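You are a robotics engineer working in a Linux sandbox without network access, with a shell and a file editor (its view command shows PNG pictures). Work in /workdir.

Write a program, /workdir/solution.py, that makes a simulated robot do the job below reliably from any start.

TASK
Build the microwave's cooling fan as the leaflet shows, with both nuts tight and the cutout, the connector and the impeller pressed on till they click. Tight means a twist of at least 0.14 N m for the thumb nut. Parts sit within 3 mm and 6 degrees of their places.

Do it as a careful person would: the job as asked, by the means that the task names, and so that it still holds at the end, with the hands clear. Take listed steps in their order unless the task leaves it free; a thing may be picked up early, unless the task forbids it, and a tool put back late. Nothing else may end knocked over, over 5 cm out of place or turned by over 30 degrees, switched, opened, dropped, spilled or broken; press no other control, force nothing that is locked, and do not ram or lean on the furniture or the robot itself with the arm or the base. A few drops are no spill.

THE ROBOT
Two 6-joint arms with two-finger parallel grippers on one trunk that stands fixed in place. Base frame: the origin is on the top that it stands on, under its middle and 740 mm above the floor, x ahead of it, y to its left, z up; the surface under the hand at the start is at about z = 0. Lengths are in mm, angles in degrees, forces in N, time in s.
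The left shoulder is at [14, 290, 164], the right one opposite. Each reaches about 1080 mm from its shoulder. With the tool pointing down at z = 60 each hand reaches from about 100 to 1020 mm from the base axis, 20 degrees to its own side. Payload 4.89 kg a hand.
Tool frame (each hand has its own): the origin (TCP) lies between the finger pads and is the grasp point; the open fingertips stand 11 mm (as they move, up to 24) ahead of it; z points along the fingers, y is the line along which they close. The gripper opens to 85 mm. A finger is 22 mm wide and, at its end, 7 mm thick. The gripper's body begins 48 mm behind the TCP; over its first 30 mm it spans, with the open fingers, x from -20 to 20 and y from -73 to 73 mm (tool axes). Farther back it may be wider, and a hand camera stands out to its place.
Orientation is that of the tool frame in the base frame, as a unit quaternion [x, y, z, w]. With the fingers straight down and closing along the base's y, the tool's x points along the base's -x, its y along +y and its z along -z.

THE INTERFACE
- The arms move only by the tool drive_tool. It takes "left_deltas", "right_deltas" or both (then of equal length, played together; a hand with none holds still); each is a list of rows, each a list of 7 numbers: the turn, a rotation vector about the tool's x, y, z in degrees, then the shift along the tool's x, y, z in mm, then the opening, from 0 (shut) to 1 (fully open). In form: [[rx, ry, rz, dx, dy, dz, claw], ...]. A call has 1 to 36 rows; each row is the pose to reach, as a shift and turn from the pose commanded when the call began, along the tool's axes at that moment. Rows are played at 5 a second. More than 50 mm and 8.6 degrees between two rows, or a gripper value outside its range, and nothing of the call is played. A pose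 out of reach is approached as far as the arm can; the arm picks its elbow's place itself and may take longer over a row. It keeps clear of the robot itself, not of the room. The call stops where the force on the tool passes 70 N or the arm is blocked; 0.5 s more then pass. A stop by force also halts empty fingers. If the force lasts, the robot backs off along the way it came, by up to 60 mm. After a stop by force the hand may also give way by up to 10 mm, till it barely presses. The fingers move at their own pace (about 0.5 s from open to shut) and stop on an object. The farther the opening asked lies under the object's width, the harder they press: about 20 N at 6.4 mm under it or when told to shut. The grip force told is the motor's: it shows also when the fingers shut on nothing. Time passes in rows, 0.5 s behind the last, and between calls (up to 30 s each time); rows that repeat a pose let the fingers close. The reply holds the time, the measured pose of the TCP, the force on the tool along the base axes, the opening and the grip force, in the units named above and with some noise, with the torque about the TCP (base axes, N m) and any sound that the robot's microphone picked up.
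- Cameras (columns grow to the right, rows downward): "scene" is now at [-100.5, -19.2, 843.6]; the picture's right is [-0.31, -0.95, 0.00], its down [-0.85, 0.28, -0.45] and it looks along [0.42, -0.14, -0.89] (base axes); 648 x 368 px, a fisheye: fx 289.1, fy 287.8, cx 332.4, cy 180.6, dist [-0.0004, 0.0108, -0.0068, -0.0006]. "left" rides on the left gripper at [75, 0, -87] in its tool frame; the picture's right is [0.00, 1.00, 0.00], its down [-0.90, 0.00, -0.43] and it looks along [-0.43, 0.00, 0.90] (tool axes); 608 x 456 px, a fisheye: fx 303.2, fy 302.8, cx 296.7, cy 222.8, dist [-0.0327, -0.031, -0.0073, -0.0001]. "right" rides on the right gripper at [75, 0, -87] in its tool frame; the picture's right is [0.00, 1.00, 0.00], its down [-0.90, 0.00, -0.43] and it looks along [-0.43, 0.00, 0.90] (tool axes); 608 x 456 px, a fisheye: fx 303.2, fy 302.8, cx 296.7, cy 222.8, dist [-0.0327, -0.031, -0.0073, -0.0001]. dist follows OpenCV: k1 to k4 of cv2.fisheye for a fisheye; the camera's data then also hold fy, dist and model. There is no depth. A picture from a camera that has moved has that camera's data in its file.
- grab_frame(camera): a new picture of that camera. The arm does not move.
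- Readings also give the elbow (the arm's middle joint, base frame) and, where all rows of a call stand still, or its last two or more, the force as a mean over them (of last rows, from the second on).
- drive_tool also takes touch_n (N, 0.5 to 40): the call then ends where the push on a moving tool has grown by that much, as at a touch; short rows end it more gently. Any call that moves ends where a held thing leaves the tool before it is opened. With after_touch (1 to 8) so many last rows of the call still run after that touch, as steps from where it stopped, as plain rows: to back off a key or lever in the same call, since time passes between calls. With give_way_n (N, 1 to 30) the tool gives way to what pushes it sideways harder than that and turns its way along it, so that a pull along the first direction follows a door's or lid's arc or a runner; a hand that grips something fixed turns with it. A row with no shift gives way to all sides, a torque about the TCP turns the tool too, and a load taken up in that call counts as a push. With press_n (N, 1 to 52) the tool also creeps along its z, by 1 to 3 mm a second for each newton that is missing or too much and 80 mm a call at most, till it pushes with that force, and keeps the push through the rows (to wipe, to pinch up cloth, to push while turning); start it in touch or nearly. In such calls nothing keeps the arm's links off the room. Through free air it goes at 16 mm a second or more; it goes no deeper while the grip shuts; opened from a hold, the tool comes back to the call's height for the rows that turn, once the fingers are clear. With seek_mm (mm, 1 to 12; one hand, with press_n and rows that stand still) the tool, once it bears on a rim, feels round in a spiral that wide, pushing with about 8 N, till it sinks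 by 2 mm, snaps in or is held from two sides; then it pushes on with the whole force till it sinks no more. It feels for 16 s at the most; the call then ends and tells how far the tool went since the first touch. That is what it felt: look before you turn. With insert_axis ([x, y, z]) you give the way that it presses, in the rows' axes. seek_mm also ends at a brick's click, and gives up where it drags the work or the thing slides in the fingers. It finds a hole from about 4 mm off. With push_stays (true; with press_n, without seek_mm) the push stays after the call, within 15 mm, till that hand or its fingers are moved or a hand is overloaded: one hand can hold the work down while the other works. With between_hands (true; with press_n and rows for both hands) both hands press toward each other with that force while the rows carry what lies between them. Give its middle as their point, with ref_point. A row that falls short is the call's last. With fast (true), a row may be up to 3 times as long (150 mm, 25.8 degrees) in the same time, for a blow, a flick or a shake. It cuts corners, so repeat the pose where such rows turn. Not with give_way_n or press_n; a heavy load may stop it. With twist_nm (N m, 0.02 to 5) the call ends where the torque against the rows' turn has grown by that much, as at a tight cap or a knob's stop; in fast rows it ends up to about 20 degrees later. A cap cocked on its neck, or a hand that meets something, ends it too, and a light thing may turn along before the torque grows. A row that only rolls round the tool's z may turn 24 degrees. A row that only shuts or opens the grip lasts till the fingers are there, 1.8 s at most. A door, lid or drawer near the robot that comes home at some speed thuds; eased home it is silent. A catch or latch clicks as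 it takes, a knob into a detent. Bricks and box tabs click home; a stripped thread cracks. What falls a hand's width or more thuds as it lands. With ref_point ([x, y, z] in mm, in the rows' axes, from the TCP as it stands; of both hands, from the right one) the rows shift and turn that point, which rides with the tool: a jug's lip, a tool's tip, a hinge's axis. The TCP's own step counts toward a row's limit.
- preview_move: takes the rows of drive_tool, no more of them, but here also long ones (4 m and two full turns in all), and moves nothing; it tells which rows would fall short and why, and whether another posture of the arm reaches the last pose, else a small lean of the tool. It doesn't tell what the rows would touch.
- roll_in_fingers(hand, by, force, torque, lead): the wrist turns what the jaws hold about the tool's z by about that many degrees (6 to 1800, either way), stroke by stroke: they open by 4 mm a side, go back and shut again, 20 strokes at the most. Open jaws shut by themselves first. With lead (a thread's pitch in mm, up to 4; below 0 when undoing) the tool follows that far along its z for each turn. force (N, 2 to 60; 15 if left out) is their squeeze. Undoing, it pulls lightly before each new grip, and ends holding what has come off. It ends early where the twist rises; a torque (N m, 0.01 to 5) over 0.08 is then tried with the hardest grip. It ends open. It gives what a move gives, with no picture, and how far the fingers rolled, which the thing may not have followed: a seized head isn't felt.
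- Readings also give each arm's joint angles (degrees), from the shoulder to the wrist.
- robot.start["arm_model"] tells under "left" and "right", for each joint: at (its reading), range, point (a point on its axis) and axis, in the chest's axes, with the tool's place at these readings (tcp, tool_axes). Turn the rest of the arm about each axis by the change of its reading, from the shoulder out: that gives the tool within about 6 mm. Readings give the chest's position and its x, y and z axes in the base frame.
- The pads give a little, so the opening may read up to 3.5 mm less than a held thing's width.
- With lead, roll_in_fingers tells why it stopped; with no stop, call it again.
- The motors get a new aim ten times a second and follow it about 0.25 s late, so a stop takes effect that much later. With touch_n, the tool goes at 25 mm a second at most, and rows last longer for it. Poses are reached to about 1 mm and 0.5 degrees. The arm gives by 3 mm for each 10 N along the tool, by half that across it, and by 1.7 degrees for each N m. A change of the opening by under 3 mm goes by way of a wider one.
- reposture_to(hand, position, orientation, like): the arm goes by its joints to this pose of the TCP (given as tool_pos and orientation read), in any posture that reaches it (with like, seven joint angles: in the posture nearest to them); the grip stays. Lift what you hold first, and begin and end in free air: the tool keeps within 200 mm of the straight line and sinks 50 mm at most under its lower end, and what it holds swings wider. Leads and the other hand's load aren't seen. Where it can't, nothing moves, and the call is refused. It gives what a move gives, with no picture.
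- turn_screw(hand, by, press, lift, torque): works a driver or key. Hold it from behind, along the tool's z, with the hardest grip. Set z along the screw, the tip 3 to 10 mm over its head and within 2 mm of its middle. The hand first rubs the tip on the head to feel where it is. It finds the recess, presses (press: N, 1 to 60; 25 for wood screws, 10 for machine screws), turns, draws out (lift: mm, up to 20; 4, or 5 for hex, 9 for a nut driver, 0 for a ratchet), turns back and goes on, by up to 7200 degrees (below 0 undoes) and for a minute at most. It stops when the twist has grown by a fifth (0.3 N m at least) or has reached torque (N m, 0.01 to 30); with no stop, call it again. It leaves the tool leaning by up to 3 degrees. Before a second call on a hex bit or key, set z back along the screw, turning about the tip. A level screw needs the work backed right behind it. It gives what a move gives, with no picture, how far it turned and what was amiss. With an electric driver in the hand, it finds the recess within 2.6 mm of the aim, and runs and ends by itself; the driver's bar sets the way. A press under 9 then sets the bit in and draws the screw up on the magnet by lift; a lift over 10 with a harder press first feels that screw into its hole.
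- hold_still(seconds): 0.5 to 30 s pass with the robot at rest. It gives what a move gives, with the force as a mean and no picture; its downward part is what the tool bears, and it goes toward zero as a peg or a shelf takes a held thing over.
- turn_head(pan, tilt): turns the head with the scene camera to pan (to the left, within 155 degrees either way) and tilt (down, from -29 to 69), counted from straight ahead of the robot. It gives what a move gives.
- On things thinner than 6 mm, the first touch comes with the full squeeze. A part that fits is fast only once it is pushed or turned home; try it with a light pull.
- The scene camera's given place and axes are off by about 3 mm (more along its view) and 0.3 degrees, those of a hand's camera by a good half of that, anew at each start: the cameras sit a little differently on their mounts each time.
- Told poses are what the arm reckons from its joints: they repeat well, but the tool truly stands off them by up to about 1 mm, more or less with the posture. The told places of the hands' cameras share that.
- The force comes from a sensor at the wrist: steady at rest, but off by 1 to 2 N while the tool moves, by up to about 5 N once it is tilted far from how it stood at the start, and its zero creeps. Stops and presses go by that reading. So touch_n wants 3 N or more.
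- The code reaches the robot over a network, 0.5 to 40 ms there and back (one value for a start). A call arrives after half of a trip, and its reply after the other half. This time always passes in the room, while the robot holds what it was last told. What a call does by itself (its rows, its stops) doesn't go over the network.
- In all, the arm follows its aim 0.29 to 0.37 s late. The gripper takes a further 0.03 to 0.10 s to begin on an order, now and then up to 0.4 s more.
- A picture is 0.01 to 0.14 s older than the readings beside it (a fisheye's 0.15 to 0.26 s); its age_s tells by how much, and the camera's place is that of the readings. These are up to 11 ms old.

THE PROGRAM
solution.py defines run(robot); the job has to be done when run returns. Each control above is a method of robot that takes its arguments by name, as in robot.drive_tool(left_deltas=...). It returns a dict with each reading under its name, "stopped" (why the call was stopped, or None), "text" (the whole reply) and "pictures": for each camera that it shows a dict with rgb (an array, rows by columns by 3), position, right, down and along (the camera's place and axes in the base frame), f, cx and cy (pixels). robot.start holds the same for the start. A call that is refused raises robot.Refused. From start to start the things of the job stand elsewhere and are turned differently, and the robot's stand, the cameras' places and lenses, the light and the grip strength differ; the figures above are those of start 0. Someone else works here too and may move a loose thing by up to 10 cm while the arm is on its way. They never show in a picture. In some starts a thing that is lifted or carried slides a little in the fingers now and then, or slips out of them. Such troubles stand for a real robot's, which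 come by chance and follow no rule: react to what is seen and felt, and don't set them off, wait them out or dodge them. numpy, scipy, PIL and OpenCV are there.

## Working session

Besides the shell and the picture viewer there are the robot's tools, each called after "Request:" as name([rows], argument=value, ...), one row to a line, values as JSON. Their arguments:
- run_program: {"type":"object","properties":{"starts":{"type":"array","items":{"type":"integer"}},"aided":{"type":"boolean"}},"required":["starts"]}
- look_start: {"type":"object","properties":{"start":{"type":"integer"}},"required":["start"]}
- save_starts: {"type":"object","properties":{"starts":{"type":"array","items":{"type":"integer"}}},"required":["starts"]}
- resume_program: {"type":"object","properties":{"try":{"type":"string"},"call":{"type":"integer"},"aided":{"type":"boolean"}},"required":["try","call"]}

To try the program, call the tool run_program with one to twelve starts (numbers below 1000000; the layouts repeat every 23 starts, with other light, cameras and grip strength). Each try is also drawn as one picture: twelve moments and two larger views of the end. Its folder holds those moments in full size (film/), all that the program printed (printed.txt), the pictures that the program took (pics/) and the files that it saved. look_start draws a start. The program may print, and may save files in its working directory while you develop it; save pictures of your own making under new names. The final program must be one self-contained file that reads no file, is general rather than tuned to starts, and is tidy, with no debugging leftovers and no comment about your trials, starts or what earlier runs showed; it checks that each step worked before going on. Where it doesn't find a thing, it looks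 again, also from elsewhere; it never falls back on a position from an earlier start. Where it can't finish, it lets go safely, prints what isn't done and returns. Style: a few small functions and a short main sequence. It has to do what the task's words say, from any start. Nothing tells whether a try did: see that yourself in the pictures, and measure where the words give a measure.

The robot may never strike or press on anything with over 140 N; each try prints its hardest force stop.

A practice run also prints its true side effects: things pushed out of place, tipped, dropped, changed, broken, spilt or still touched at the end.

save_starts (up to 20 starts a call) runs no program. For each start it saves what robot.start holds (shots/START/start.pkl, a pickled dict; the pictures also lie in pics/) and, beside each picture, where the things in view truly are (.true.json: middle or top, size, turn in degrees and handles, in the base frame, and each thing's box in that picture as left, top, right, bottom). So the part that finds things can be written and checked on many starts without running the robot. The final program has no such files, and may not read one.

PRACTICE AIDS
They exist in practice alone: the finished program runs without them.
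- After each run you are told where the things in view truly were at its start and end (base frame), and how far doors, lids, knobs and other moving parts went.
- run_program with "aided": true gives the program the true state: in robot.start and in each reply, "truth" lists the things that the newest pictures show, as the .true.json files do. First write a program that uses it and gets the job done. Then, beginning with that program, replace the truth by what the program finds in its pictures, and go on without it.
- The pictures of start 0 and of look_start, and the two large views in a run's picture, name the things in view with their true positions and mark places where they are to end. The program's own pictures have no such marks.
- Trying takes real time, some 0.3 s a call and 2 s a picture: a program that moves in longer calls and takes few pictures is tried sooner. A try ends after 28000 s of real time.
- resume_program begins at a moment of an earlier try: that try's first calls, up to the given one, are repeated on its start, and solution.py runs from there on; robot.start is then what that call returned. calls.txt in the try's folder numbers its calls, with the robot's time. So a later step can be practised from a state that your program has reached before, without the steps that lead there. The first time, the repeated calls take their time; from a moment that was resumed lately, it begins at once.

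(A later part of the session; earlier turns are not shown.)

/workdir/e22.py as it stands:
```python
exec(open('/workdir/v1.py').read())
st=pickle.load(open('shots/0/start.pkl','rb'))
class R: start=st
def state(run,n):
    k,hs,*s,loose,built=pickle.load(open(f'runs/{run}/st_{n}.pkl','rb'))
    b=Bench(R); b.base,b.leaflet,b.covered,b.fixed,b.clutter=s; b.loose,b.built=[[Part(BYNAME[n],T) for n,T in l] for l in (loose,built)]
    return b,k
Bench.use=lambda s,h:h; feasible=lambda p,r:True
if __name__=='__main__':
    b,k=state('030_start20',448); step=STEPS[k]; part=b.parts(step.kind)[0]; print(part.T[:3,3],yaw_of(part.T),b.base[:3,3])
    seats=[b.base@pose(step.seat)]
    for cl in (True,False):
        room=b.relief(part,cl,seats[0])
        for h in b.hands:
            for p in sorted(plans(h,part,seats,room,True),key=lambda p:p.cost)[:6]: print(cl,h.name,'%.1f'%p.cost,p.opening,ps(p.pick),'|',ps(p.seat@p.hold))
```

```bash
cd /workdir && cat src/e_hand.py src/f_plan.py | head -700
```

```text
# ---------------------------------------------------------------- room to move

BODY = [(-42, 42, -42, 42, -190, -80), (40, 100, -28, 28, -120, -66), (-60, 60, -60, 60, -305, -180)]
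MARGINS = (1, 2, 4, 8, 14)


def skin(box, step):
    """Points all over the faces of a box."""
    grid = np.stack(np.meshgrid(*(np.linspace(a, b, int((b - a) / step) + 2) for a, b in zip(box[::2], box[1::2]))), -1)
    return grid[((grid == box[::2]) | (grid == box[1::2])).any(-1)]


@functools.lru_cache(None)
def hand_points(opening):
    """Points on the fingertips, and on the rest of the hand, in the tool frame."""
    boxes = gripper_boxes(opening)
    return (np.vstack([skin(box, 3.5) for box in boxes[:4]]),
            np.vstack([skin(box, 8) for box in boxes[4:]] + [skin(box, 14) for box in BODY]))


def placed(poses, points):
    """The points at each of the poses."""
    poses = np.array(poses)
    return points @ poses[:, :3, :3].transpose(0, 2, 1) + poses[:, None, :3, 3]


class Relief:
    """The heights of what stands on the table, in cells of 1 mm, grown sideways by each of the margins."""

    def __init__(self, points):
        heights = np.zeros((TABLE[1] - TABLE[0], TABLE[3] - TABLE[2]), np.int16)
        self.last = np.array(heights.shape) - 1
        np.maximum.at(heights, self.cells(points), points[:, 2].round().astype(np.int16))
        self.grown = {}
        for margin, more in zip(MARGINS, np.diff(MARGINS, prepend=0)):
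            disc = cv2.getStructuringElement(cv2.MORPH_ELLIPSE, (2 * more + 1,) * 2)
            heights = self.grown[margin] = cv2.dilate(heights, disc)

    def cells(self, points):
        return tuple(np.rint(points[..., k] - TABLE[2 * k]).astype(int).clip(0, self.last[k]) for k in (0, 1))

    def depth(self, points, margin, floor=0):
        """How deep the points lie under the relief at the worst."""
        return (np.maximum(self.grown[margin][self.cells(points)], floor) - points[..., 2]).max(-1)

    def room(self, tools, opening):
        """For each tool pose: the widest margin that the hand keeps there, or 0 if it does not fit."""
        tips, rest = (placed(tools, points) for points in hand_points(round(opening)))
        return np.max([margin * ((self.depth(tips, margin) < -0.4) & (self.depth(rest, wider) < -4))
                       for margin, wider in zip(MARGINS, (4, 8, 14, 14))], 0)


# ---------------------------------------------------------------- the hands

OFFSET = 133.3  # how far the wrist stands to the side of the plane in which an arm folds
WRIST = (0, 0, -242)  # the wrist's centre in the tool frame
SHOULDER = np.array([(x, y, 160 - np.sqrt(62 ** 2 - x * x)) for x in range(-60, 61, 8) for y in range(80, 205, 8)])
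FOREARM = np.array([(x, y, -np.sqrt(50 ** 2 - x * x)) for x in range(-48, 49, 16) for y in range(-50, 190, 16)])


class Trouble(Exception):
    """A step did not work out."""


class Lost(Trouble):
    """A part is no longer where it was thought to be."""

    def __init__(self, part, what):
        super().__init__(f"a {part.kind.name} {what}")
        self.part = part


class Moved(Lost):
    """A part has gone from its place without having been touched."""


def line(A, B, step=42.0):
    """Poses from A to B along a straight line, no farther apart than a row may be."""
    shift, turn = B[:3, 3] - A[:3, 3], turn_of(inv(A) @ B)
    count = int(max(norm(shift) / step, norm(turn) / 8.2)) + 1
    return [shifted(A @ pose(turn=turn * k / count), *(shift * k / count)) for k in range(1, count + 1)]


def through(poses, step=48.0):
    return [T for A, B in zip(poses, poses[1:]) for T in line(A, B, step)]


def thinned(poses, count):
    return poses[::-1][::(len(poses) - 1) // count + 1][::-1]


class Hand:
    """One arm with its gripper and its camera. It knows where it finds the base, the pose of its load in the
    tool frame, the tool's pose when that was picked up (origin), and the poses at which a grasp has failed."""

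    def __init__(self, robot, name):
        self.robot, self.name = robot, name
        self.side = 1 if name == "left" else -1
        self.foot = np.array(robot.start["arm_model"][name]["point"][0][:2])
        self.home = self.tool_at([35 * self.side, 560, 640, 0, 0, 0, 0])
        self.mount = np.eye(4)
        self.base = self.load = self.origin = None
        self.clicked, self.failed = False, []
        self.note(robot.start)
        self.aim = self.opening

    def note(self, reply):
        turn = Rotation.from_quat(reply[self.name + "_orientation"]).as_rotvec(degrees=True)
        self.tool = pose(reply[self.name + "_tool_pos"], turn=turn)
        self.opening = reply[self.name + "_opening"]
        self.clicked |= any(sound in str(reply.get("heard")) for sound in ("snap", "click"))
        return reply

    def rows(self, poses):
        deltas = [inv(self.tool) @ T for T in poses]
        claw = np.clip(self.aim / 85, 0, 1)
        return np.array([[*turn_of(D), *D[:3, 3], claw] for D in deltas])

    def drive(self, poses, opening=None, **options):
        """Plays the poses; tells whether the hand got through them all."""
        self.aim = self.aim if opening is None else opening
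        for k in range(0, len(poses), 36):
            rows = self.rows(poses[k:k + 36]).tolist()
            reply = self.note(self.robot.drive_tool(**{self.name + "_deltas": rows}, **options))
            if reply["stopped"] or "out of reach" in reply["text"]:
                return False
        return True

    def move(self, goal, step=42.0, **options):
        return self.drive(line(self.tool, goal, step), **options)

    def grip(self, opening):
        self.drive([self.tool] * 2, opening)

    def press(self, force, **options):
        """Pushes straight down, however the tool leans."""
        self.drive([self.tool] * 3, press_n=force, insert_axis=(-self.tool[2, :3]).tolist(), **options)

    def can_reach(self, poses):
        rows = self.rows(thinned(poses, 36))
        for last, turn in zip(rows[:, :3], rows[1:, :3]):
            if norm(turn - last) > 180:
                turn *= 1 - 360 / norm(turn)
        return "every row is in reach" in self.robot.preview_move(**{self.name + "_deltas": rows.tolist()})["text"]

    def look(self):
        self.note(self.robot.hold_still(seconds=0.5))
        return View(self.robot.grab_frame(camera=self.name)["pictures"][self.name], self.mount, self.tool, self.opening)

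    def stance(self, T):
        """A tool pose as the arm's heading, the wrist's reach and height, its roll, and the tool's lean."""
        x, y, z = apply(T, WRIST) - (*self.foot, 0)
        reach = np.sqrt(max(x * x + y * y - OFFSET ** 2, 1))
        heading = np.degrees(np.arctan2(y, x) + self.side * np.arctan2(OFFSET, reach))
        heading = wrap(heading - 30 * self.side) + 30 * self.side
        yaw = yaw_of(T)
        return np.array([heading, reach, z, wrap(yaw - heading), *turn_of(pose(yaw=-yaw) @ T @ DOWN)])

    def tool_at(self, stance):
        heading, reach, z, roll, *lean = stance
        wrist = (*self.foot, z) + reach * unit(heading) + OFFSET * unit(heading - 90 * self.side)
        return pose(wrist, heading + roll) @ pose(turn=lean) @ DOWN @ inv(pose(WRIST))

    def sweep(self, A, B):
        """Poses from A to B that swing round the arm's foot and keep the wrist off its stops."""
        a, b = self.stance(A), self.stance(B)
        fine = [self.tool_at(a + f * (b - a)) for f in np.linspace(0, 1, 9)]
        steps = [inv(P) @ Q for P, Q in zip(fine, fine[1:])]
        count = int(8 * max(max(norm(D[:3, 3]) / 40, norm(turn_of(D)) / 7.8) for D in steps)) + 1
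        return [self.tool_at(a + k / count * (b - a)) for k in range(count + 1)]

    def shoulder_clears(self, heading, relief):
        """Whether the shoulder's housing passes over everything as the arm turns to this heading."""
        turns = [pose((*self.foot, 0), yaw) for yaw in np.linspace(0, heading, 6)]
        return relief.depth(placed(turns, SHOULDER * (1, -self.side, 1)), 4).max() < 0

    def forearm(self, T):
        """Points under the wrist's housing and the forearm's end."""
        heading = self.stance(T)[0]
        link = np.cross(unit(heading + 90), T[:3, 2])
        return apply(pose(apply(T, WRIST) + 100 * link / norm(link), heading), FOREARM * (1, self.side, 1))

    def gap(self, T):
        """How far the fingertips, fully open, would stand from the axis of the arm's foot."""
        return norm(apply(T, [(0, 47, 5), (0, -47, 5)])[:, :2] - self.foot, axis=1).min()

    def up(self, T):
        """The way to rise by 1 mm: straight up, but back along the tool where the arm's foot is near."""
        return np.r_[T[:2, 2] / T[2, 2] * np.clip((170 - self.gap(T)) / 30, 0, 1), 1]

    def raised(self, poses, relief, floor=20):
        """The poses, raised till the hand and its load pass well over everything."""
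        load = [self.load.cloud] if self.load else []
        points = np.vstack([*hand_points(round(self.aim)), *hand_points(round(self.opening)), *load])
        for _ in range(2):
            cloud = np.hstack([placed(poses, points), [self.forearm(T) for T in poses]])
            lifts = (relief.depth(cloud, 14, floor) + 18).clip(0)
            poses = [shifted(T, *(lift * self.up(T))) for T, lift in zip(poses, ndimage.maximum_filter1d(lifts, 3))]
        return poses

    def above(self, T, relief):
        return self.raised([T], relief)[0]

    def route(self, start, goal, relief):
        """Poses that rise from the start, swing over the goal and sink to it. An empty hand goes high on a long way."""
        floor = 105 if norm(goal[:2, 3] - start[:2, 3]) > 80 and not self.load else 20
        return through([start, *self.raised(self.sweep(start, goal), relief, floor), goal])

    def travel(self, goal, relief):
        """Goes over everything to the goal; the fingers change their opening only once they are clear."""
        aim = self.aim
        if not self.load and abs(aim - self.opening) > 4:
            self.move(self.above(self.tool, relief), opening=self.opening)
        self.aim = aim
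        arrived = self.drive(self.route(self.tool, goal, relief))
        self.check_load()
        if not arrived:
            raise Trouble(f"the {self.name} arm did not get through")

    def carry(self, goal, relief):
        """Takes the load over the goal and lets it down to there, gently."""
        self.travel(self.above(goal, relief), relief)
        self.move(goal, step=5, touch_n=8)
        self.check_load()

    def look_from(self, goal, relief):
        self.travel(self.above(goal, relief), relief)
        return self.look()

    def failures(self, tool):
        """How often a grasp has failed at about this pose."""
        offsets = [inv(T) @ tool for T in self.failed]
        return sum(norm(D[:3, 3]) < 8 and min(abs(D[1, 1]), D[2, 2]) > 0.94 for D in offsets)

    def check_load(self):
        if self.load and self.opening < 1.2:
            lost, self.load = Part(self.load.kind, self.tool @ self.load.T), None
            self.move(shifted(self.tool, *(35 * self.up(self.tool))), step=10)
            raise Lost(lost, "has slipped from the fingers")

    def let_go(self, width):
        """Opens the fingers a little wider than this and draws them up."""
        self.grip(min(width + 7, 85))
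        self.load = None
        self.drive(line(self.tool, shifted(self.tool, z=20), 7))


# ---------------------------------------------------------------- choosing a grasp

Plan = collections.namedtuple("Plan", "cost hand part grip hold opening pick seat")


def grasp(grip, lean):
    """The tool's pose in the part's frame. A leaning finger takes the part with its lower corner."""
    aside = 9 * np.clip(lean / 20, -1, 1)
    lift = (11 - abs(aside)) * abs(np.sin(np.radians(lean)))
    return (shifted(pose(grip.point, grip.yaw), z=lift) @ pose(turn=(0, lean, 0)) @ pose((-aside, 0, 0))
            @ DOWN @ pose((0, 0, -fingertip(grip.width)), grip.roll))


def strain(hand, tool):
    """What it costs the arm to stand at this pose; infinite if it cannot."""
    _, reach, _, roll, *lean = hand.stance(tool)
    gap = hand.gap(tool)
    cramped = gap < 106 or norm(tool[:2, 3] - hand.foot * (1, -1)) < 320
    if cramped or tool[2, 2] > -0.45 or not 200 < reach < 800 or abs(roll) > 160:
        return np.inf
    stretch = max(reach - 450, 0) / 50 + max(250 - reach, 0) / 10
    return abs(roll) / 100 + norm(lean) / 5 + stretch + max(130 - gap, 0) / 2


def rated(hand, places, hold, opening, relief):
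    """Those of a part's poses at which the hand can hold it so, the best first: cost, the wrist's turn, pose."""
    places = [(cost, hand.stance(T @ hold), T) for T in places if (cost := strain(hand, T @ hold)) < np.inf]
    rooms = relief.room([T @ hold for *_, T in places], opening) if places else []
    good = [(cost + 16 / room, stance[0] + stance[3], T) for room, (cost, stance, T) in zip(rooms, places)
            if room and hand.shoulder_clears(stance[0], relief) and relief.depth(hand.forearm(T @ hold), 14) < -8]
    return sorted(good, key=lambda entry: entry[0])


def plans(hand, part, seats, relief, exact):
    """Ways for the hand to take the part and to set it on one of the seats, as far as the relief leaves room."""
    found, kind = [], part.kind
    standing = not kind.period and tilt_of(part.T) < 1
    place = pose(part.T[:3, 3], bearing(part.T[:2, 3] - hand.foot)) if standing else part.T
    ends = [seat @ spin for seat in seats for spin in kind.spins]
    for grip, lean in [(grip, lean) for grip in kind.grips for lean in grip.leans]:
        if exact and (grip.rough or abs(lean) > kind.lean):
            continue
        hold, turned = grasp(grip, lean), [place @ spin @ pose(yaw=grip.turn) for spin in kind.spins]
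        openings = [min((grip.span or grip.width) + spare, 85) for spare in (13, 6)]
        picks = [(price + extra + 15 * failures, roll, T @ hold, opening) for opening, extra in zip(openings, (0, 6))
                 for price, roll, T in rated(hand, turned, hold, opening, relief)
                 if (failures := hand.failures(T @ hold)) < 2]
        puts = rated(hand, ends, hold, grip.width + 7, relief) if picks else []
        for price, roll, pick, opening in picks if puts else []:
            more, seat = min(((more + abs(end - roll) / 90, T) for more, end, T in puts), key=lambda pair: pair[0])
            found.append(Plan(grip.cost + price + more, hand, part, grip, hold, opening, pick, seat))
    return found


def alike(a, b):
    """Whether two plans take the same part in much the same way."""
    turn = inv(a.pick) @ b.pick
    return a.hand is b.hand and a.part is b.part and turn[2, 2] > 0.985 and turn[0, 0] > 0.7


def lookouts(plan, relief):
    """Two poses on the way to a part from which the hand's camera sees it."""
    turn = np.copysign(60, plan.hand.stance(plan.pick)[3])
    return [plan.hand.above(plan.pick @ back, relief) for back in (pose((0, 0, -60), turn), pose((0, 0, -25)))]


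def feasible(plan, relief):
    """Whether the arm can follow the plan, with some reach to spare."""
    hand, (far, near) = plan.hand, lookouts(plan, relief)
    inward = (*hand.foot, 0) - plan.pick[:3, 3] * (1, 1, 0)
    spare = shifted(plan.pick, *(4 * inward / norm(inward) - (0, 0, 2)))
    there, back = hand.route(hand.tool, far, relief), hand.route(plan.pick, plan.seat @ plan.hold, relief)
    return hand.can_reach(thinned(there, 16) + [near, plan.pick, spare] + thinned(back, 16))
```

```bash
cd /workdir && cat src/g_bench.py | head -700
```

```text
# ---------------------------------------------------------------- what is known of the table

# Places from which the left hand surveys the table (x, y, z, yaw); the right hand's are their mirror images.
SURVEYS = [[(390, 690, 280, 150), (330, 590, 280, 100), (420, 400, 260, 0),
            (420, 110, 260, 0), (220, 110, 260, 10), (270, 240, 260, 100)],
           [(385, 690, 300, 120), (330, 600, 300, 20), (400, 300, 260, 90),
            (400, 40, 260, 90), (210, 70, 260, 90), (290, 280, 260, -20)]]


def window_round(point, reach):
    return np.repeat(point[:2], 2) + (-reach, reach, -reach, reach)


class Bench:
    """The hands, the base and the leaflet, the loose and the built parts, and whatever else lies about."""

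    def __init__(self, robot):
        self.hands = [Hand(robot, "left"), Hand(robot, "right")]
        self.surveys = itertools.cycle(SURVEYS)
        self.base = self.leaflet = self.covered = None
        self.loose, self.built, self.fixed, self.clutter = [], [], [], []
        self.decoys = []  # places at which something has been mistaken for a part
        self.upset = set()  # the kinds of which a part may have fallen over

    def relief(self, without=None, clutter=True, axis=None):
        """What the hand has to keep clear of, but for one part, and for a stud or shaft that runs along the axis."""
        parts = [part.cloud for part in self.loose + self.built if part is not without]
        points = np.vstack([np.zeros((1, 3)), *self.fixed, *parts, *self.clutter * clutter])
        return Relief(points if axis is None else points[norm(points[:, :2] - axis[:2, 3], axis=1) > 4])

    def levels(self, T):
        """The heights on which a small part at about this pose can lie."""
        beyond = max(abs(apply(inv(self.base), T[:3, 3])[:2] - (-6, 0)) - (81, 85))
        return [MAT, REST] * int(beyond > -8) + [PLATE] * int(beyond < 12)

    def nearer(self, point):
        """The hand on the side of this point."""
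        return self.hands[int(point[1] < 0)]

    def park(self, hand):
        if norm(hand.tool[:3, 3] - hand.home[:3, 3]) > 20:
            hand.travel(hand.home, self.relief())

    def use(self, hand):
        """Gets the other arm out of this hand's way."""
        self.park(self.hands[hand is self.hands[0]])
        return hand

    def views_from(self, hand, poses):
        self.use(hand).aim, relief = 85, self.relief()
        return [hand.look_from(T, relief) for T in poses]

    def survey(self):
        """Each hand's views of its half of the table, from other places than the last time."""
        places = next(self.surveys)
        return [self.views_from(hand, [pose((x, y * hand.side, z), yaw * hand.side) @ DOWN for x, y, z, yaw in places])
                for hand in self.hands]

    def round_base(self, hand):
        """Views of the base from four sides."""
        x, y, _ = self.base[:3, 3]
        heading = hand.stance(pose((x, y, 0)) @ DOWN)[0]
        return self.views_from(hand, [pose((x, y, z), heading + roll) @ DOWN
                                      for roll, z in ((135, 165), (45, 185), (-45, 165), (-135, 185))])

    def calibrate(self, hand):
        """Learns where this hand finds the base, and how its camera sits."""
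        hand.base, correction, share = fit_mount(self.base, self.round_base(hand))
        hand.mount = hand.mount @ correction
        return share > 0.55

    def get_ready(self):
        """Finds the base, the leaflet and the parts."""
        for _ in range(3):
            rounds = self.survey()
            (self.base, share), self.leaflet = find_fixture(sum(rounds, [])), find_leaflet(sum(rounds, []))
            self.fixed = [apply(self.base, FIXTURE.cloud), apply(self.leaflet, LEAFLET.cloud)]
            if share > 0.3 and all(self.calibrate(hand) for hand in self.hands[::-1]):
                self.base = self.hands[0].base
                self.fixed[0] = apply(self.base, FIXTURE.cloud)
                return self.take_stock(rounds)
        raise Trouble("the base was not found")

    def chart(self, views, window=TABLE):
        """A map of these views, without the things that are known to stand there."""
        chart = Map(views, window)
        behind, aside, _ = np.moveaxis(apply(inv(self.leaflet), chart.grid), -1, 0)
        on_mat = (abs(chart.grid - (310, self.base[1, 3], 0)) < (310, 630, 1)).all(-1)
        chart.allowed = on_mat & ((behind < 0) | (abs(aside) > 225))
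        for cloud in [self.fixed[1]] + [thing.cloud for thing in POSTS + self.built + self.loose]:
            chart.hide(cloud)
        return chart

    def parts(self, kind):
        return [part for part in self.loose if part.kind.upright is kind]

    def missing(self):
        known = collections.Counter(part.kind.upright for part in self.loose + self.built)
        return {kind: kind.count - known[kind] for kind in KINDS}

    def take_stock(self, rounds):
        """Finds all loose parts anew in the views of a survey."""
        for hand, views in zip(self.hands, rounds):
            for view in views:
                view.camera = view.told @ hand.mount
        self.loose = []
        chart = self.chart(sum(rounds, []))
        self.covered = chart.patches(THING, 0)
        self.loose = identify(self, chart)
        self.clutter = [chart.patches(THING, 5), chart.patches(WOOD, 11)]

    def search_near(self, point):
        """Looks round this point for the parts that are missing."""
        hand = self.nearer(point)
        heading, reach, *_ = hand.stance(pose(point) @ DOWN)
        poses = [hand.tool_at([heading, np.clip(reach, 260, 420), 480, roll, 0, 0, 0]) for roll in (70, 0, -70)]
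        chart = self.chart(self.views_from(hand, poses), window_round(point, 230))
        self.loose += identify(self, chart)

    def search_base(self, kind):
        """Looks for a part that has dropped on the base."""
        middle = self.base[:3, 3]
        chart = self.chart(self.round_base(self.nearer(middle)), window_round(middle, 110))
        chart.allowed = (abs(apply(inv(self.base), chart.grid) - (-6, 0, 0)) < (80, 84, 1)).all(-1)
        chart.hide(apply(self.base, np.vstack([BASE.points, FITTINGS])))
        solid = KDTree(np.vstack([apply(self.base, FITTINGS)] + [part.cloud for part in self.built + self.loose]))
        found = [part for part in candidates(self, kind, chart, 1, on_base=True)
                 if part.score > 1 and part.middle[2] > PLATE and solid.query(part.cloud)[0].mean() > 6]
        self.loose += distinct(found)[:1]
        if self.missing()[kind] < 0:
            self.loose.remove(min(self.parts(kind), key=lambda part: part.score))

    def find_again(self, part):
        """Looks for a part that may have fallen; returns the parts of its kind that are newly found."""
        kind, known = part.kind.upright, list(self.loose)
        self.upset.add(kind)
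        if self.missing()[kind]:
            self.search_near(part.middle)
            unsure = all(other.doubtful for other in self.parts(kind) if other not in known)
            if unsure and norm(part.middle - self.base[:3, 3]) < 260:
                self.search_base(kind)
        return [other for other in self.parts(kind) if other not in known]

    def free_seats(self, part):
        """Sets of poses in which the part could be put on bare mat, well within reach and not far from where it is:
        upright, or if it has fallen and cannot be righted at once, turned so that it can be from there."""
        spots = np.mgrid[220:461:20, -360:361:20, :1].reshape(3, -1).T
        taken = np.vstack([self.covered, *self.fixed] + [other.cloud for other in self.loose])
        gaps = KDTree(taken[:, :2]).query(spots[:, :2])[0] - part.kind.shape.size / 2
        reaches = {hand: norm(spots[:, :2] - hand.foot, axis=1) for hand in self.hands}
        awkward = (335 - np.minimum(*reaches.values())).clip(0) + (reaches[self.nearer(self.base[:3, 3])] - 760).clip(0)
        costs = 10 * (55 - gaps).clip(0) + 5 * awkward + norm(spots - part.middle, axis=1)
        spot, kind = spots[costs.argmin()], part.kind
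        if kind is kind.upright and tilt_of(part.T) < 45:
            return [[pose(spot, yaw) @ kind.put for yaw in range(0, kind.period or 1, 30)]]
        facing = pose(spot, bearing(spot[:2] - self.nearer(spot).foot))
        yaws = range(0, kind.period or 1, 30) if kind is kind.upright else range(0, 360, 30)
        return [[pose(spot, yaw) @ kind.put for yaw in yaws], [facing @ kind.rests[-1]]]
```

```bash
cd /workdir && cat src/h_work.py | head -700
```

```text
# ---------------------------------------------------------------- taking a part


def choose(bench, parts, seats, exact):
    """The best plan for taking one of the parts to one of the seats that an arm can follow, if there is any."""
    relief, refused = bench.relief(), []
    for clutter in (True, False):
        options = [plan for part in parts for room in [bench.relief(part, clutter, seats[0])]
                   for hand in bench.hands for plan in plans(hand, part, seats, room, exact)]
        for plan in sorted(options, key=lambda plan: plan.cost):
            if len(refused) < 20 and not any(alike(plan, other) for other in refused):
                bench.use(plan.hand).aim = plan.opening
                if feasible(plan, relief):
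                    return plan
                refused.append(plan)
    return None


def inspect(bench, plan):
    """Looks at the part twice on the way to it and corrects its pose; returns how that has changed."""
    hand, part, relief = plan.hand, plan.part, bench.relief()
    views = [hand.look_from(T, relief) for T in lookouts(plan, relief)]
    seen = recognise(bench, part.kind, part.T, views)
    far, near = (share_met(seen.kind.shape, seen.T, view) for view in views)
    if near < 0.25 or part.doubtful and max(far, near) < 0.48 and part.T[2, 3] < PLATE:
        bench.loose.remove(part)
        if part.doubtful:
            bench.decoys.append(part.middle)
        raise Moved(part, "is not where it was")
    if seen.kind is not part.kind:
        part.kind, part.T = seen.kind, seen.T
        raise Trouble(f"a {part.kind.name} lies otherwise than it seemed")
    T = min((seen.T @ spin for spin in part.kind.spins), key=lambda new: norm(turn_of(inv(new) @ part.T)))
    change, part.T = T @ inv(part.T), T
    return change


def shut_on(plan, pick):
    """Shuts the fingers on the part; tells whether they hold it. They reach farther as they shut,
    so over a wide span the hand begins lower and rises by stages."""
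    hand, width = plan.hand, plan.grip.width
    stages = range(plan.grip.span, int(width) + 15, -12)
    for opening in [*stages, 0]:
        if stages:
            hand.move(pick @ pose((0, 0, fingertip(width) - fingertip(opening or width))), step=5, touch_n=6)
        hand.grip(opening)
    if plan.grip.rough:
        return width / 2 < hand.opening < plan.opening - 3
    return -min(2.3, width / 2) < hand.opening - width < 2.3


def grab(bench, plan, pick):
    """Goes down over the part, shuts the fingers on it and lifts it a little."""
    hand, part, near = plan.hand, plan.part, pick @ pose((0, 0, -25))
    hand.move(shifted(near, *(max(hand.tool[2, 3] - near[2, 3], 0) * hand.up(near))))
    hand.drive(through([hand.tool, near, pick], 5), touch_n=6)
    blocked = norm(hand.tool[:3, 3] - pick[:3, 3]) > 2.5
    if blocked or not shut_on(plan, pick):
        hand.grip(plan.opening)
        hand.move(near, step=8)
        hand.failed += [pick] * (2 if blocked else 1)
        raise Trouble(f"the fingers did not get hold of a {part.kind.name}")
    off = pose((inv(hand.tool) @ pick)[:3, 3] * (1, 0, 1))
    hand.load, hand.origin = Part(part.kind, off @ inv(plan.hold), width=max(plan.grip.width, hand.opening)), pick
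    bench.loose.remove(part)
    hand.move(shifted(hand.tool, *(15 * hand.up(hand.tool))), step=8)
    hand.check_load()


def take(bench, parts, seats, exact):
    """Picks up one of the parts so that it can go on one of the seats; returns the plan, or None if there is none."""
    for _ in range(3):
        plan = choose(bench, parts, seats, exact)
        if plan is None:
            return None
        pick = inspect(bench, plan) @ plan.pick
        if norm(turn_of(inv(plan.pick) @ pick)) < 12 and bench.relief(plan.part, False).room([pick], plan.opening)[0]:
            grab(bench, plan, pick)
            return plan
    raise Trouble(f"no sure grasp was found for a {parts[0].kind.name}")


# ---------------------------------------------------------------- moving a part aside


def lower(hand, seat, below=3):
    """Lets the load down till it touches; returns how high it then stands over its seat."""
    if hand.move(shifted(seat, z=-below) @ inv(hand.load.T), step=4, touch_n=5):
        hand.press(4)
    hand.check_load()
    return height(hand, seat)


def height(hand, seat):
    return (inv(seat) @ hand.tool @ hand.load.T)[2, 3]


def set_down(bench, hand, seats=()):
    """Sets the load down on one of the seats, on a free spot, or else where it came from, as is best for a part on
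    a lead. A part that had fallen, or that its lead may tip, is then looked at anew."""
    load, relief, origin = hand.load, bench.relief(), hand.origin @ hand.load.T
    groups = seats, [origin] * (load.kind is connector), *bench.free_seats(Part(load.kind, hand.tool @ load.T))
    places = ([seat @ spin for seat in group for spin in load.kind.spins] for group in groups)
    options = (seat for group in places for *_, seat in rated(hand, group, inv(load.T), load.width + 7, relief)[:6])
    seat = next((T for T in options if hand.can_reach(hand.route(hand.tool, T @ inv(load.T), relief))), origin)
    hand.carry(shifted(seat, z=15) @ inv(load.T), relief)
    lower(hand, seat, 10)
    hand.let_go(load.width)
    if load.kind is load.kind.upright and load.kind is not connector:
        bench.loose.append(Part(load.kind, seat, moved=True))
    else:
        bench.find_again(Part(load.kind, seat))


def move_aside(bench, part):
    """Moves the part to a free spot; tells whether that could be done."""
    for seats in bench.free_seats(part):
        plan = take(bench, [part], seats, exact=False)
        if plan:
            set_down(bench, plan.hand, [plan.seat])
            return True
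    return False


def gap_between(part, cloud):
    return KDTree(cloud[:, :2]).query(part.cloud[:, :2])[0].min()


def make_way(bench, part):
    """Frees a part that cannot go straight to its seat: moves it aside, or else a neighbour."""
    near = [other for other in bench.loose if not other.moved and gap_between(other, part.cloud) < 50]
    near.sort(key=lambda other: (other.kind is connector and other is not part, norm(other.middle - part.middle)))
    if not any(move_aside(bench, other) for other in near):
        bench.loose.remove(part)
        for hand in bench.hands:
            hand.failed.clear()
        raise Lost(part, "cannot be reached")


def clear_base(bench):
    """Moves aside whatever lies where the fan is to stand."""
    for part in [part for part in bench.loose if gap_between(part, apply(bench.base, STATOR.cloud)) < 16]:
        make_way(bench, part)


def search(bench, kind, round_):
    """Looks over the whole table for a missing part; if it stays missing, also under the large ones."""
    bench.take_stock(bench.survey())
    if not bench.parts(kind):
        bench.upset.add(kind)
        bench.search_base(kind)
    lids = bench.parts(stator) + bench.parts(impeller)
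    if lids and not bench.parts(kind):
        lid = lids[round_ % len(lids)]
        place = lid.middle
        if move_aside(bench, lid):
            bench.search_near(place)


# ---------------------------------------------------------------- fitting a part

NUT_OPEN, NUT_SHUT = 27, 16.5  # the fingers' openings between the strokes and during them
NUT_LEVEL = 84.5  # the fingertips' height during the strokes, just clear of the upper bush


def fit_load(hand, view, slide, turn=None):
    """Fits the load to the view as if it had slid down by so much, and perhaps turned between the fingertips;
    returns how likely that is, the share of edges met, and the pose."""
    shape, spin = hand.load.kind.shape, bool(hand.load.kind.period)
    pivot = inv(hand.load.T) @ pose((0, 0, fingertip(hand.opening) - 4))
    start = shifted(hand.tool @ hand.load.T @ pivot @ pose(turn=turn) @ inv(pivot), z=-slide)
    if turn:
        T, share = fit(shape, start, [view], (1.5, 1, 1.5, 3, 4, 4 * spin), (9, 6, 4, 3, 2, 1.5, 1.5), pivot=pivot)
        return share - 0.1 - 0.002 * norm(turn), share, T
    T, share = fit(shape, start, [view], (1.5, 1, 0.1, 0.5, 1, 2 * spin), pivot=pivot)
    sideways = (inv(start @ pivot) @ T @ pivot)[0, 3]
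    return share - 0.04 * sideways ** 2 - 0.12 * bool(slide), share, T


def sight(bench, hand, with_load):
    """Measures the base in a picture, and the load too if asked; returns the pose of the base."""
    view, load, before = hand.look(), hand.load, hand.tool @ hand.load.T
    slides = range(0, 11 if hand.opening > 0.6 * load.width else 37, 2)
    fits = [fit_load(hand, view, slide) for slide in slides]
    long = load.kind.shape.size > 60
    if long and max(fits, key=lambda entry: entry[0])[1] < 0.52:
        yaws = (0, 9, -9) if load.kind.period else (0,)
        turns = [(0, tilt, yaw) for tilt in range(-48, 49, 12) for yaw in yaws] + [(8, 0, 0), (-8, 0, 0)]
        fits += [fit_load(hand, view, slide, turn) for slide in (0, 5) for turn in turns]
    _, share, T = max(fits, key=lambda entry: entry[0])
    if with_load and share > 0.33:
        load.T = inv(hand.tool) @ T
    unseen = long and share <= 0.33 and load.kind not in bench.upset
    if unseen or tilt_of(inv(before) @ hand.tool @ load.T) > 12:
        raise Trouble(f"the {load.kind.name} has turned in the fingers")
    covers = [(part.kind.shape, part.T) for part in bench.built + [Part(load.kind, T)] if part.kind.large]
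    return fit(BASE, hand.base, [view], (1, 1, 0, 0, 0, 0.3), (3, 2, 1.5), covers)[0]


def bring(hand, T, relief):
    """Brings the load to the pose T. The connector comes in level from beyond the coil, trailing its lead."""
    goal, beyond = (T @ pose((x, 0, 0)) @ inv(hand.load.T) for x in (0, 55))
    if hand.load.kind is connector and relief.room([beyond], hand.opening)[0]:
        hand.carry(beyond, relief)
        hand.move(goal, step=10, touch_n=8)
    else:
        hand.carry(goal, relief)


def feel_in(hand, step, goal):
    """Lets the load down on its seat, feeling for the way in; tells whether it is home."""
    above = min(height(hand, goal) - 6, step.entry + 4)
    for _ in range(2):
        hand.move(shifted(goal, z=above) @ inv(hand.load.T), touch_n=8)
    lower(hand, goal)
    for force, options in ((7, {}), (15 if step.clicks else 7, {"seek_mm": 4})):
        if height(hand, goal) > 2.5 and not hand.clicked:
            hand.press(force, **options)
            hand.check_load()
    for force in (15, 22, 26) if step.clicks else ():
        if height(hand, goal) < 2.5 and not hand.clicked:
            hand.press(force)
    return hand.clicked if step.clicks else height(hand, goal) < 2.5


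def insert(bench, hand, step, seat):
    """Puts the load on its seat (given in the base's frame). Where it does not go on as it is seen, the hand goes by
    how it was grasped."""
    grasped, hand.clicked = hand.load.T, False
    for go in range(4):
        hand.load.T = grasped
        if go == 0 or step.kind is connector:
            bring(hand, shifted(hand.base @ seat, z=step.entry + 12), bench.relief())
        if feel_in(hand, step, sight(bench, hand, with_load=go != 1) @ seat):
            return
        hand.move(shifted(hand.tool, z=12), step=5)
    raise Trouble(f"{step.name} does not go on")


def roll_to(hand, roll, opening, **options):
    """Rolls the tool about its own axis to this roll of the wrist; tells whether it got there."""
    turn = hand.stance(hand.tool)[3] - roll
    count = int(abs(turn) / 23.5) + 1
    poses = [hand.tool @ pose(yaw=turn * k / count) for k in range(count + 1)]
    return hand.drive([hand.tool, *poses], opening, **options)


def twist(hand, torque, by):
    """Tightens the nut, with the fingers turned clear of the shaft; tells whether the torque was reached."""
    roll = wrap(yaw_of(hand.base) + 125 - hand.stance(hand.tool)[0] - 40, 180) + 40
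    roll_to(hand, roll, NUT_OPEN)
    reply = hand.note(hand.robot.roll_in_fingers(hand=hand.name, by=by, force=30, torque=torque))
    return "torque" in str(reply["stopped"])


def tighten(hand):
    """Runs the nut down its stud, stroke by stroke, and tightens it."""
    axis, turned = hand.tool @ hand.load.T, 0
    heading = hand.stance(hand.tool)[0]
    for _ in range(16):
        start = hand.stance(hand.tool)[3]
        free = roll_to(hand, -150, NUT_SHUT, twist_nm=0.07)
        hand.check_load()
        turned += start - hand.stance(hand.tool)[3]
        if not free and turned > 1400 and (twist(hand, 0.17, 70) or twist(hand, 0.17, 70)):
            twist(hand, 0.22, 40)
            return
        roll_to(hand, 150, NUT_OPEN)
        hand.move(pose((*axis[:2, 3], NUT_LEVEL + fingertip(hand.load.width)), heading + 150) @ DOWN)
    loose = Part(nut, axis)
    hand.let_go(hand.load.width)
    raise Lost(loose, "does not get tight")


def confirm(bench, hand, part, least=0.46):
    """Tells whether a picture shows the part on its seat; if not, the hand looks from two more sides."""
    covers = [(other.kind.shape, other.T) for other in bench.built if other is not part]
    for roll in (None, 50, -50):
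        if roll:
            hand.aim = 85
            T = pose(part.middle + (0, 0, 40), hand.stance(hand.tool)[0] + roll) @ DOWN
            hand.travel(hand.above(T, bench.relief()), bench.relief())
        if fit(part.kind.shape, part.T, [hand.look()], (1.5, 1.5, 0, 0, 0, 1), (4, 3, 2, 1.5), covers)[1] > least:
            return True
    return False


# ---------------------------------------------------------------- the leaflet's steps

# Each step: its name, the part, its seat in the base's frame, the height over the seat at which the part
# meets its guide, and whether it is pressed on till it clicks.
Step = collections.namedtuple("Step", "name kind seat entry clicks", defaults=[False])
STEPS = [Step("the lower bridge", bridge, (0, 0, 20), 63),
         Step("the lower bush", bush, (0, 0, 23), 5),
         Step("the lower left spacer", spacer, (0, 30, 28), 55),
         Step("the lower right spacer", spacer, (0, -30, 28), 55),
         Step("the stator", stator, (0, 0, 40), 43),
         Step("the rotor", rotor, (0, 0, 22), 18),
         Step("the upper left spacer", spacer, (0, 30, 56), 27),
         Step("the upper right spacer", spacer, (0, -30, 56), 27),
         Step("the upper bridge", bridge, (0, 0, 68), 30),
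         Step("the upper bush", bush, (0, 0, 71), 27),
         Step("the left thumb nut", nut, (0, 30, 81), 2),
         Step("the right thumb nut", nut, (0, -30, 81), 2),
         Step("the connector", connector, (41, -11.5, 64), 4, clicks=True),
         Step("the cutout", cutout, (41, 11.5, 64), 4, clicks=True),
         Step("the impeller", impeller, (0, 0, 86), 12, clicks=True),
         Step("the shroud", shroud, (0, 0, 20), 100)]


def attempt(bench, step, round_):
    """One go at a step, or at what has to be done first; tells whether the step is now done."""
    clear_base(bench)
    parts = bench.parts(step.kind)
    if not parts:
        return search(bench, step.kind, round_)
    plan = take(bench, parts, [bench.base @ pose(step.seat)], exact=True)
    if plan is None:
        return make_way(bench, parts[round_ % len(parts)])
    hand, seat = plan.hand, inv(bench.base) @ plan.seat
    insert(bench, hand, step, seat)
    if step.kind is nut:
        tighten(hand)
    hand.let_go(plan.grip.width)
    part = Part(step.kind, shifted(hand.base @ seat, z=-5 * (step.kind is nut)))
    bench.built.append(part)
    if not (step.clicks or confirm(bench, hand, part)):
        bench.built.remove(part)
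        if bench.find_again(part):
            raise Trouble(f"{step.name} has come off")
        bench.built.append(part)
    return True


def landed(bench, step, part):
    """Tells whether a dropped part has come down on its seat. If it has yet to be made fast, it counts as loose."""
    seats = [bench.base @ pose(step.seat) @ spin for spin in step.kind.spins]
    seated = Part(step.kind, min(seats, key=lambda seat: norm(turn_of(inv(seat) @ part.T))))
    if part.kind is not step.kind or norm((seated.T - part.T)[:2, 3]) > 25:
        return False
    hand = min(bench.hands, key=lambda hand: norm(hand.tool[:2, 3] - seated.T[:2, 3]))
    unfinished = step.clicks or step.kind is nut
    if unfinished:
        seated.T = shifted(seated.T, z=step.entry / 2)
    found = confirm(bench, hand, seated, least=0.55 if step.kind is bush else 0.46)
    (bench.loose if unfinished else bench.built).extend([seated] * found)
    return found


def recover(bench, step, trouble, count):
    """Frees the hands and looks for a part that went astray; tells whether the step is thereby done."""
    print(f"{trouble}; trying again")
    for hand in bench.hands:
        if hand.load:
            set_down(bench, hand)
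    if count > 2 or not isinstance(trouble, Moved):
        bench.upset.add(step.kind)
    if count % 4 == 0:
        bench.take_stock(bench.survey())
    if isinstance(trouble, Moved):
        bench.search_near(trouble.part.middle)
    elif isinstance(trouble, Lost):
        found = bench.find_again(trouble.part)
        if all(part.score < 1.42 for part in found) and landed(bench, step, trouble.part):
            bench.loose = [part for part in bench.loose if part not in found]
            return step.kind is not nut and not step.clicks
    return False


def assemble(bench, step):
    """Goes at a step till it is done; raises the last trouble if it cannot be."""
    trouble, count = None, 0
    for round_ in range(14):
        try:
            if trouble and recover(bench, step, trouble, count):
                return
            trouble = None
            if attempt(bench, step, round_):
                return
        except Trouble as new:
            trouble, count = new, count + 1
    raise trouble or Trouble(f"no {step.kind.name} could be taken")


def withdraw(bench):
    """Sets down what is still held and takes the hands clear."""
    for hand in bench.hands:
        with contextlib.suppress(Trouble, hand.robot.Refused):
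            if hand.load:
                set_down(bench, hand)
        with contextlib.suppress(Trouble, hand.robot.Refused):
            bench.park(hand)


def run(robot):
    bench, steps = Bench(robot), list(STEPS)
    try:
        bench.get_ready()
        while steps:
            assemble(bench, steps[0])
            print(f"{steps.pop(0).name} is on")
    except (Trouble, robot.Refused) as trouble:
        print(f"Stopped: {trouble}. Not done: {', '.join(step.name for step in steps)}.")
    withdraw(bench)
```

```bash
cd /workdir && cat e33.py | head -60; cat sub.py | head -30; cat dev2.py | head -120; ls runs 2>/dev/null | tail -5; ls | head -100
```

```text
exec(open('/workdir/e22.py').read().split("if __name__")[0])
cv2.setNumThreads(1)
b,k=state('036_start134',190); b.clutter=[]; b.covered=np.zeros((1,3))
sel=sys.argv[1:]
def ways():
    for kind in KINDS:
        if kind.name.split()[-1] not in sel: continue
        if kind is rotor: yield 'rotor lying',kind,kind.rests[2],360
        yield kind.name,kind,kind.rests[0],kind.period
        for i,f in enumerate(kind.falls): yield f'{kind.name}#{i}',f,f.rests[0],f.period
for name,kind,rest,period in ways():
    o=f'{name:20s}'
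    for r in eval(os.environ.get("RR","(92,100,110,125,145,170,200,240)")):
        s=''
        for yaw in range(0,period or 1,30 if period<=180 or len(sel)<3 else 45):
            T=pose(np.r_[b.hands[0].foot,0]+r*unit(-45),yaw-45)@rest; p=Part(kind,T); b.loose=[p]
            if norm(p.cloud[:,:2]-b.hands[0].foot,axis=1).min()<74: s+='.'; continue
            ok=any(choose(b,[p],seats,False) for seats in b.free_seats(p))
            s+='+' if ok else 'X'
        o+=f' {r}:{s}'
    print(o,flush=True)
def sub(f,*pairs):
    f='/workdir/'+f; s=open(f).read()
    for a,b in zip(pairs[::2],pairs[1::2]):
        assert a in s,(f,a); s=s.replace(a,b)
    open(f,'w').write(s)
def cut(f,a,b,new):
    f='/workdir/'+f; s=open(f).read(); i=s.index(a); j=s.index(b,i) if b else len(s); open(f,'w').write(s[:i]+new+s[j:])
# ---- development wrapper
import traceback, re
_log=open('log.txt','w',buffering=1); _R=[None]
def L(*a): print(f'{_R[0].n:4d} {_R[0].t:5.0f}',*a,file=_log)
class TooLong(BaseException): pass
LIMIT=1500
class Spy2:
    def __init__(s,r,n=0): s.r=r; s.start=r.start; s.Refused=r.Refused; s.n=n; s.t=r.start['time']; s.truth=r.start.get('truth',[]); s.last={}; s.seen=[]; s.pv=collections.Counter()
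    def __getattr__(s,k):
        def f(**kw):
            if s.t>LIMIT: raise TooLong()
            rep=getattr(s.r,k)(**kw); s.n+=1; s.t=rep.get('time',s.t); s.last=rep
            if 'truth' in rep and k=='grab_frame': s.truth=rep['truth']; s.seen=s.seen[-9:]+[s.truth]
            e=extra(rep) if k not in('grab_frame','preview_move') else ''
            if k=='preview_move' and 'every row' not in rep['text']:
                m=re.search(r'(left|right) hand would.*?\(row (\d+): ([^;(]*)',rep['text']); s.pv[m.group(1)[0]+':'+m.group(3)[-12:] if m else rep['text'][:80]]+=1
            elif s.pv: L('   PV',dict(s.pv)); s.pv.clear()
            for a,b in (("; the commanded pose now lies on the row's line, as far along as the tool got",''),('the force on the tool changed by as much as was asked','touch'),('; the commanded pose is now the measured one',''),('it sank and bears again, or is held from two sides','sank'),('tool went since the first touch','went')): e=e.replace(a,b)
            e=re.sub(r'stops so far: \d+, the hardest at \d+ N( / )?','',e)
            if e and not (e.endswith('touch') and '/' not in e and kw.get('touch_n')==5): L('   >',e[:300])
            return rep
        return f
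def kn(k): return k.name.split()[-1]+('' if k is k.upright else '#%d'%k.upright.falls.index(k) if k in k.upright.falls else '#x')
def tru(part):
    c=[t for t in _R[0].truth if t['name']==part.kind.name]
    if not c: return ''
    m=middle_of(part); t=min(c,key=lambda t:norm(np.array(t['centre'])-m))
    return f"true-est {(t['centre']-m).round(1)} tilt {t['tilt']}"+(f" dyaw {wrap(t['yaw']+90-yaw_of(part.T),part.kind.period):.0f}" if part.kind.period else '')
def p3(T): return f"{T[:3,3].round(1)} y{yaw_of(T):.0f} t{tilt_of(T@DOWN if T[2,2]<-.3 else T):.1f}"
def wrapf(name,after=None,before=None,owner=None):
    f=getattr(owner,name) if owner else globals()[name]
    def g(*a,**k):
        t0=time.process_time(); b=before(*a,**k) if before else None
        r=f(*a,**k)
        if after: after(r,b,time.process_time()-t0,*a,**k)
        return r
    setattr(owner,name,g) if owner else globals().__setitem__(name,g)
_views=[]
wrapf('look',lambda r,b,dt,h:(_views.append(r),_views.__delitem__(slice(0,-4))),owner=Hand)
_vi=View.__init__
def _vi2(s,picture,mount=np.eye(4),tool=None,opening=0): _vi(s,picture,mount,tool,opening); s.src=(picture,mount,tool,opening)
View.__init__=_vi2
def keep(tag,*o): os.makedirs('kept',exist_ok=True); pickle.dump(o,open(f'kept/{_R[0].n:04d}_{tag}.pkl','wb'))
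def pp(parts): return [(p.kind.name,p.T) for p in parts]
wrapf('calibrate',lambda r,b,dt,s,h:(L('cal',h.name,r,'%.2f'%np.mean([share_met(BASE,h.base,v) for v in _views[-4:]]),p3(h.base),h.mount[:3,3].round(1),turn_of(h.mount).round(2)),keep('cal',[v.src for v in _views[-4:]],s.base)),owner=Bench)
wrapf('survey',lambda r,b,dt,s:keep('survey',[[v.src for v in vs] for vs in r],_R[0].seen),owner=Bench)
def _stock(r,b,dt,s,rounds):
    L('stock %.0fs'%dt,' '.join(f'{p.kind.name.split()[-1]}({p.middle[0]:.0f},{p.middle[1]:.0f},{p.T[2,3]:.0f},t{tilt_of(p.T):.0f}|{p.score:.2f})' for p in s.loose),'MISSING',[k.name for k,n in s.missing().items() if n])
    keep('stock',[[v.src for v in vs] for vs in rounds],[h.mount for h in s.hands],s.base,s.leaflet,pp(s.built))
wrapf('take_stock',_stock,owner=Bench)
def _near(r,b,dt,s,point):
    L('near',np.round(point),[(kn(p.kind),p3(p.T),round(float(p.score),2),tru(p)) for p in s.loose[b:]],'TRUTH',[(t['centre'],t.get('tilt')) for t in _R[0].truth if t['name'] in BYNAME and s.missing()[BYNAME[t['name']]]and norm(np.array(t['centre'])-point)<260])
    keep('near',[v.src for v in _views[-3:]],point,s.base,s.leaflet,pp(s.built),pp(s.loose[:b]),_R[0].truth)
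wrapf('search_near',_near,lambda s,p:len(s.loose),owner=Bench)
def _sb(r,b,dt,s,kind):
    L('onbase %.0fs'%dt,kind.name,[(kn(p.kind),p3(p.T),round(float(p.score),2),tru(p)) for p in s.loose[b:]],'TRUTH',[(t['centre'],t.get('tilt')) for t in _R[0].truth if t['name']==kind.name])
    keep('onbase',[v.src for v in _views[-4:]],kind.name,s.base,s.leaflet,pp(s.built),pp(s.loose[:b]),_R[0].truth)
wrapf('search_base',_sb,lambda s,k:len(s.loose),owner=Bench)
wrapf('choose',lambda r,b,dt,*a:L('plan %.0fs'%dt,*(['none'] if r is None else [kn(r.part.kind),'%.1f'%r.cost,r.hand.name,'w',r.grip.width,r.opening,p3(r.pick),'|',p3(r.seat@r.hold)])))
_insp=inspect
def inspect(bench,plan):
    T0=plan.part.T
    try: return _insp(bench,plan)
    finally:
        p=plan.part; L('seen',kn(p.kind),p3(p.T),'d',(p.T-T0)[:3,3].round(1),'sh %.2f %.2f'%tuple(share_met(p.kind.shape,p.T,v) for v in _views[-2:]),tru(p))
        show('seen',p.kind.shape,p.T,_views[-2:],200); keep('seen',[v.src for v in _views[-2:]],p.kind.name,T0,_R[0].truth)
wrapf('grip',lambda r,b,dt,h,o:L('shut',h.opening,p3(h.tool)) if o==0 else None,owner=Hand)
wrapf('grab',lambda r,b,dt,bench,plan,pick:None)
def _sight(r,b,dt,bench,h,with_load):
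    p=Part(h.load.kind,h.tool@h.load.T); L('sight','d',(h.load.T-b)[:3,3].round(1),turn_of(h.load.T@inv(b)).round(1),'sh %.2f'%share_met(p.kind.shape,p.T,_views[-1]),'base',(r-h.base)[:2,3].round(1),tru(p))
    show('held',p.kind.shape,p.T,_views[-1:],200); keep('held',_views[-1].src,p.kind.name,b,h.base,pp(bench.built),_R[0].truth)
wrapf('sight',_sight,lambda bench,h,with_load:h.load.T)
wrapf('lower',lambda r,b,dt,h,seat,below=3:L('lower',(inv(seat)@h.tool@h.load.T)[:3,3].round(1)))
wrapf('press',lambda r,b,dt,h,f,**k:L('press',f,h.tool[:3,3]-b,_R[0].last[h.name+'_wrist_force'],_R[0].last.get('heard')),lambda h,f,**k:h.tool[:3,3],owner=Hand)
wrapf('set_down',lambda r,b,dt,bench,h,*a:L('setdown',kn(bench.loose[-1].kind),p3(bench.loose[-1].T)))
def _conf(r,b,dt,bench,h,p,least=0):
    T,q=fit(p.kind.shape,p.T,_views[-1:],(1.5,1.5,0,0,0,1),(4,3,2,1.5),[(o.kind.shape,o.T) for o in bench.built[:-1]])
    L('confirm',r,'%.2f'%q,(T-p.T)[:2,3].round(1),tru(p)); show('put',p.kind.shape,p.T,_views[-1:],200); keep('put',_views[-1].src,p.kind.name,p.T,h.base,pp(bench.built[:-1]),_R[0].truth)
wrapf('confirm',_conf)
wrapf('feasible',lambda r,b,dt,p,rel:print(int(r),p.hand.name[0],p.part.kind.name.split()[-1],p.pick[:3,3].round(),p.hand.stance(p.pick).round(),'' if r else re.sub(r'(\d+, )+','',extra(_R[0].last))[24:110],file=_pv))
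_pv=open('pv.txt','w',buffering=1); _T0=time.time(); cv2.setNumThreads(1)
def _rec(bench,step,t,n): L('TROUBLE',t)
wrapf('recover',None,_rec)
def _asm(bench,step):
    L('=====',step.name)
    pickle.dump((STEPS.index(step),[(h.mount,h.base) for h in bench.hands],bench.base,bench.leaflet,bench.covered,bench.fixed,bench.clutter,pp(bench.loose),pp(bench.built)),open(f'st_{_R[0].n}.pkl','wb'))
wrapf('assemble',None,_asm)
_run=run
def print(*a,**k):
    import builtins
    if 'file' in k: builtins.print(*a,**k)
    elif not str(a[0]).endswith('is on') and 'trying again' not in str(a[0]): builtins.print(*a,**k); L(*a)
def run(robot):
    global STEPS
    if robot.start['time']>.5:
        d,n=min((l.split() for l in open('/workdir/resume.txt')),key=lambda e:abs(float(next(l for l in open(f'/workdir/runs/{e[0]}/calls.txt') if l.split()[0]==e[1]).split()[1])-robot.start['time'])); _R[0]=Spy2(robot,int(n))
        k,hs,*st,loose,built=pickle.load(open(f'/workdir/runs/{d}/st_{n}.pkl','rb')); globals()['LIMIT']=robot.start['time']+SPAN
        def ready(b):
            for h,x in zip(b.hands,hs): h.mount,h.base=x
            b.base,b.leaflet,b.covered,b.fixed,b.clutter=st; b.loose,b.built=[[Part(BYNAME[n],T) for n,T in l] for l in (loose,built)]
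        Bench.get_ready=ready; _a=assemble
        globals()['assemble']=lambda bench,step:_a(bench,step) if k<=STEPS.index(step)<min(END,k+MORE) else None
    else:
        _R[0]=Spy2(robot); _a=assemble
        globals()['assemble']=lambda bench,step:_a(bench,step) if STEPS.index(step)<END else None
    try: _run(_R[0])
    except TooLong: print('too long')
    except Exception: L(traceback.format_exc()); raise
    L('END')
END=99; MORE=99; SPAN=200
038_start136
038_start141
038_start143
038_start149
038_start157
__pycache__
base0.py
cov.py
cv.py
dev.py
dev2.py
dev3.py
dev4.py
dev5.py
ds
e1.py
e10.py
e11.py
e12.py
e13.py
e14.py
e15.py
e16.py
e17.py
e18.py
e19.py
e2.py
e20.py
e21.py
e22.py
e23.py
e24.py
e25.py
e26.py
e27.py
e28.py
e29.py
e3.py
e30.py
e31.py
e32.py
e33.py
e34.py
e35.py
e36.py
e37.py
e38.py
e39.py
e4.py
e40.py
e5.py
e6.py
e7.py
e8.py
e9.py
ed1.py
ed2.py
ed3.py
ed4.py
ed5.py
ed6.py
ed7.py
ed8.py
eng0.py
fits
inject.txt
lg.sh
m1.pkl
m1.py
m1b.pkl
m2.py
m3.py
mk.sh
nuts.pkl
o1.txt
o2.txt
off.py
old
p1.py
p2.py
pf.py
pic.py
pics
prep.py
r40.sh
resume.txt
runs
shots
sm.py
solution.py
src
src_028
src_030
src_032
src_035b
src_036
st
start0
sub.py
sv
t.py
t1.py
t2.py
t3.py
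```

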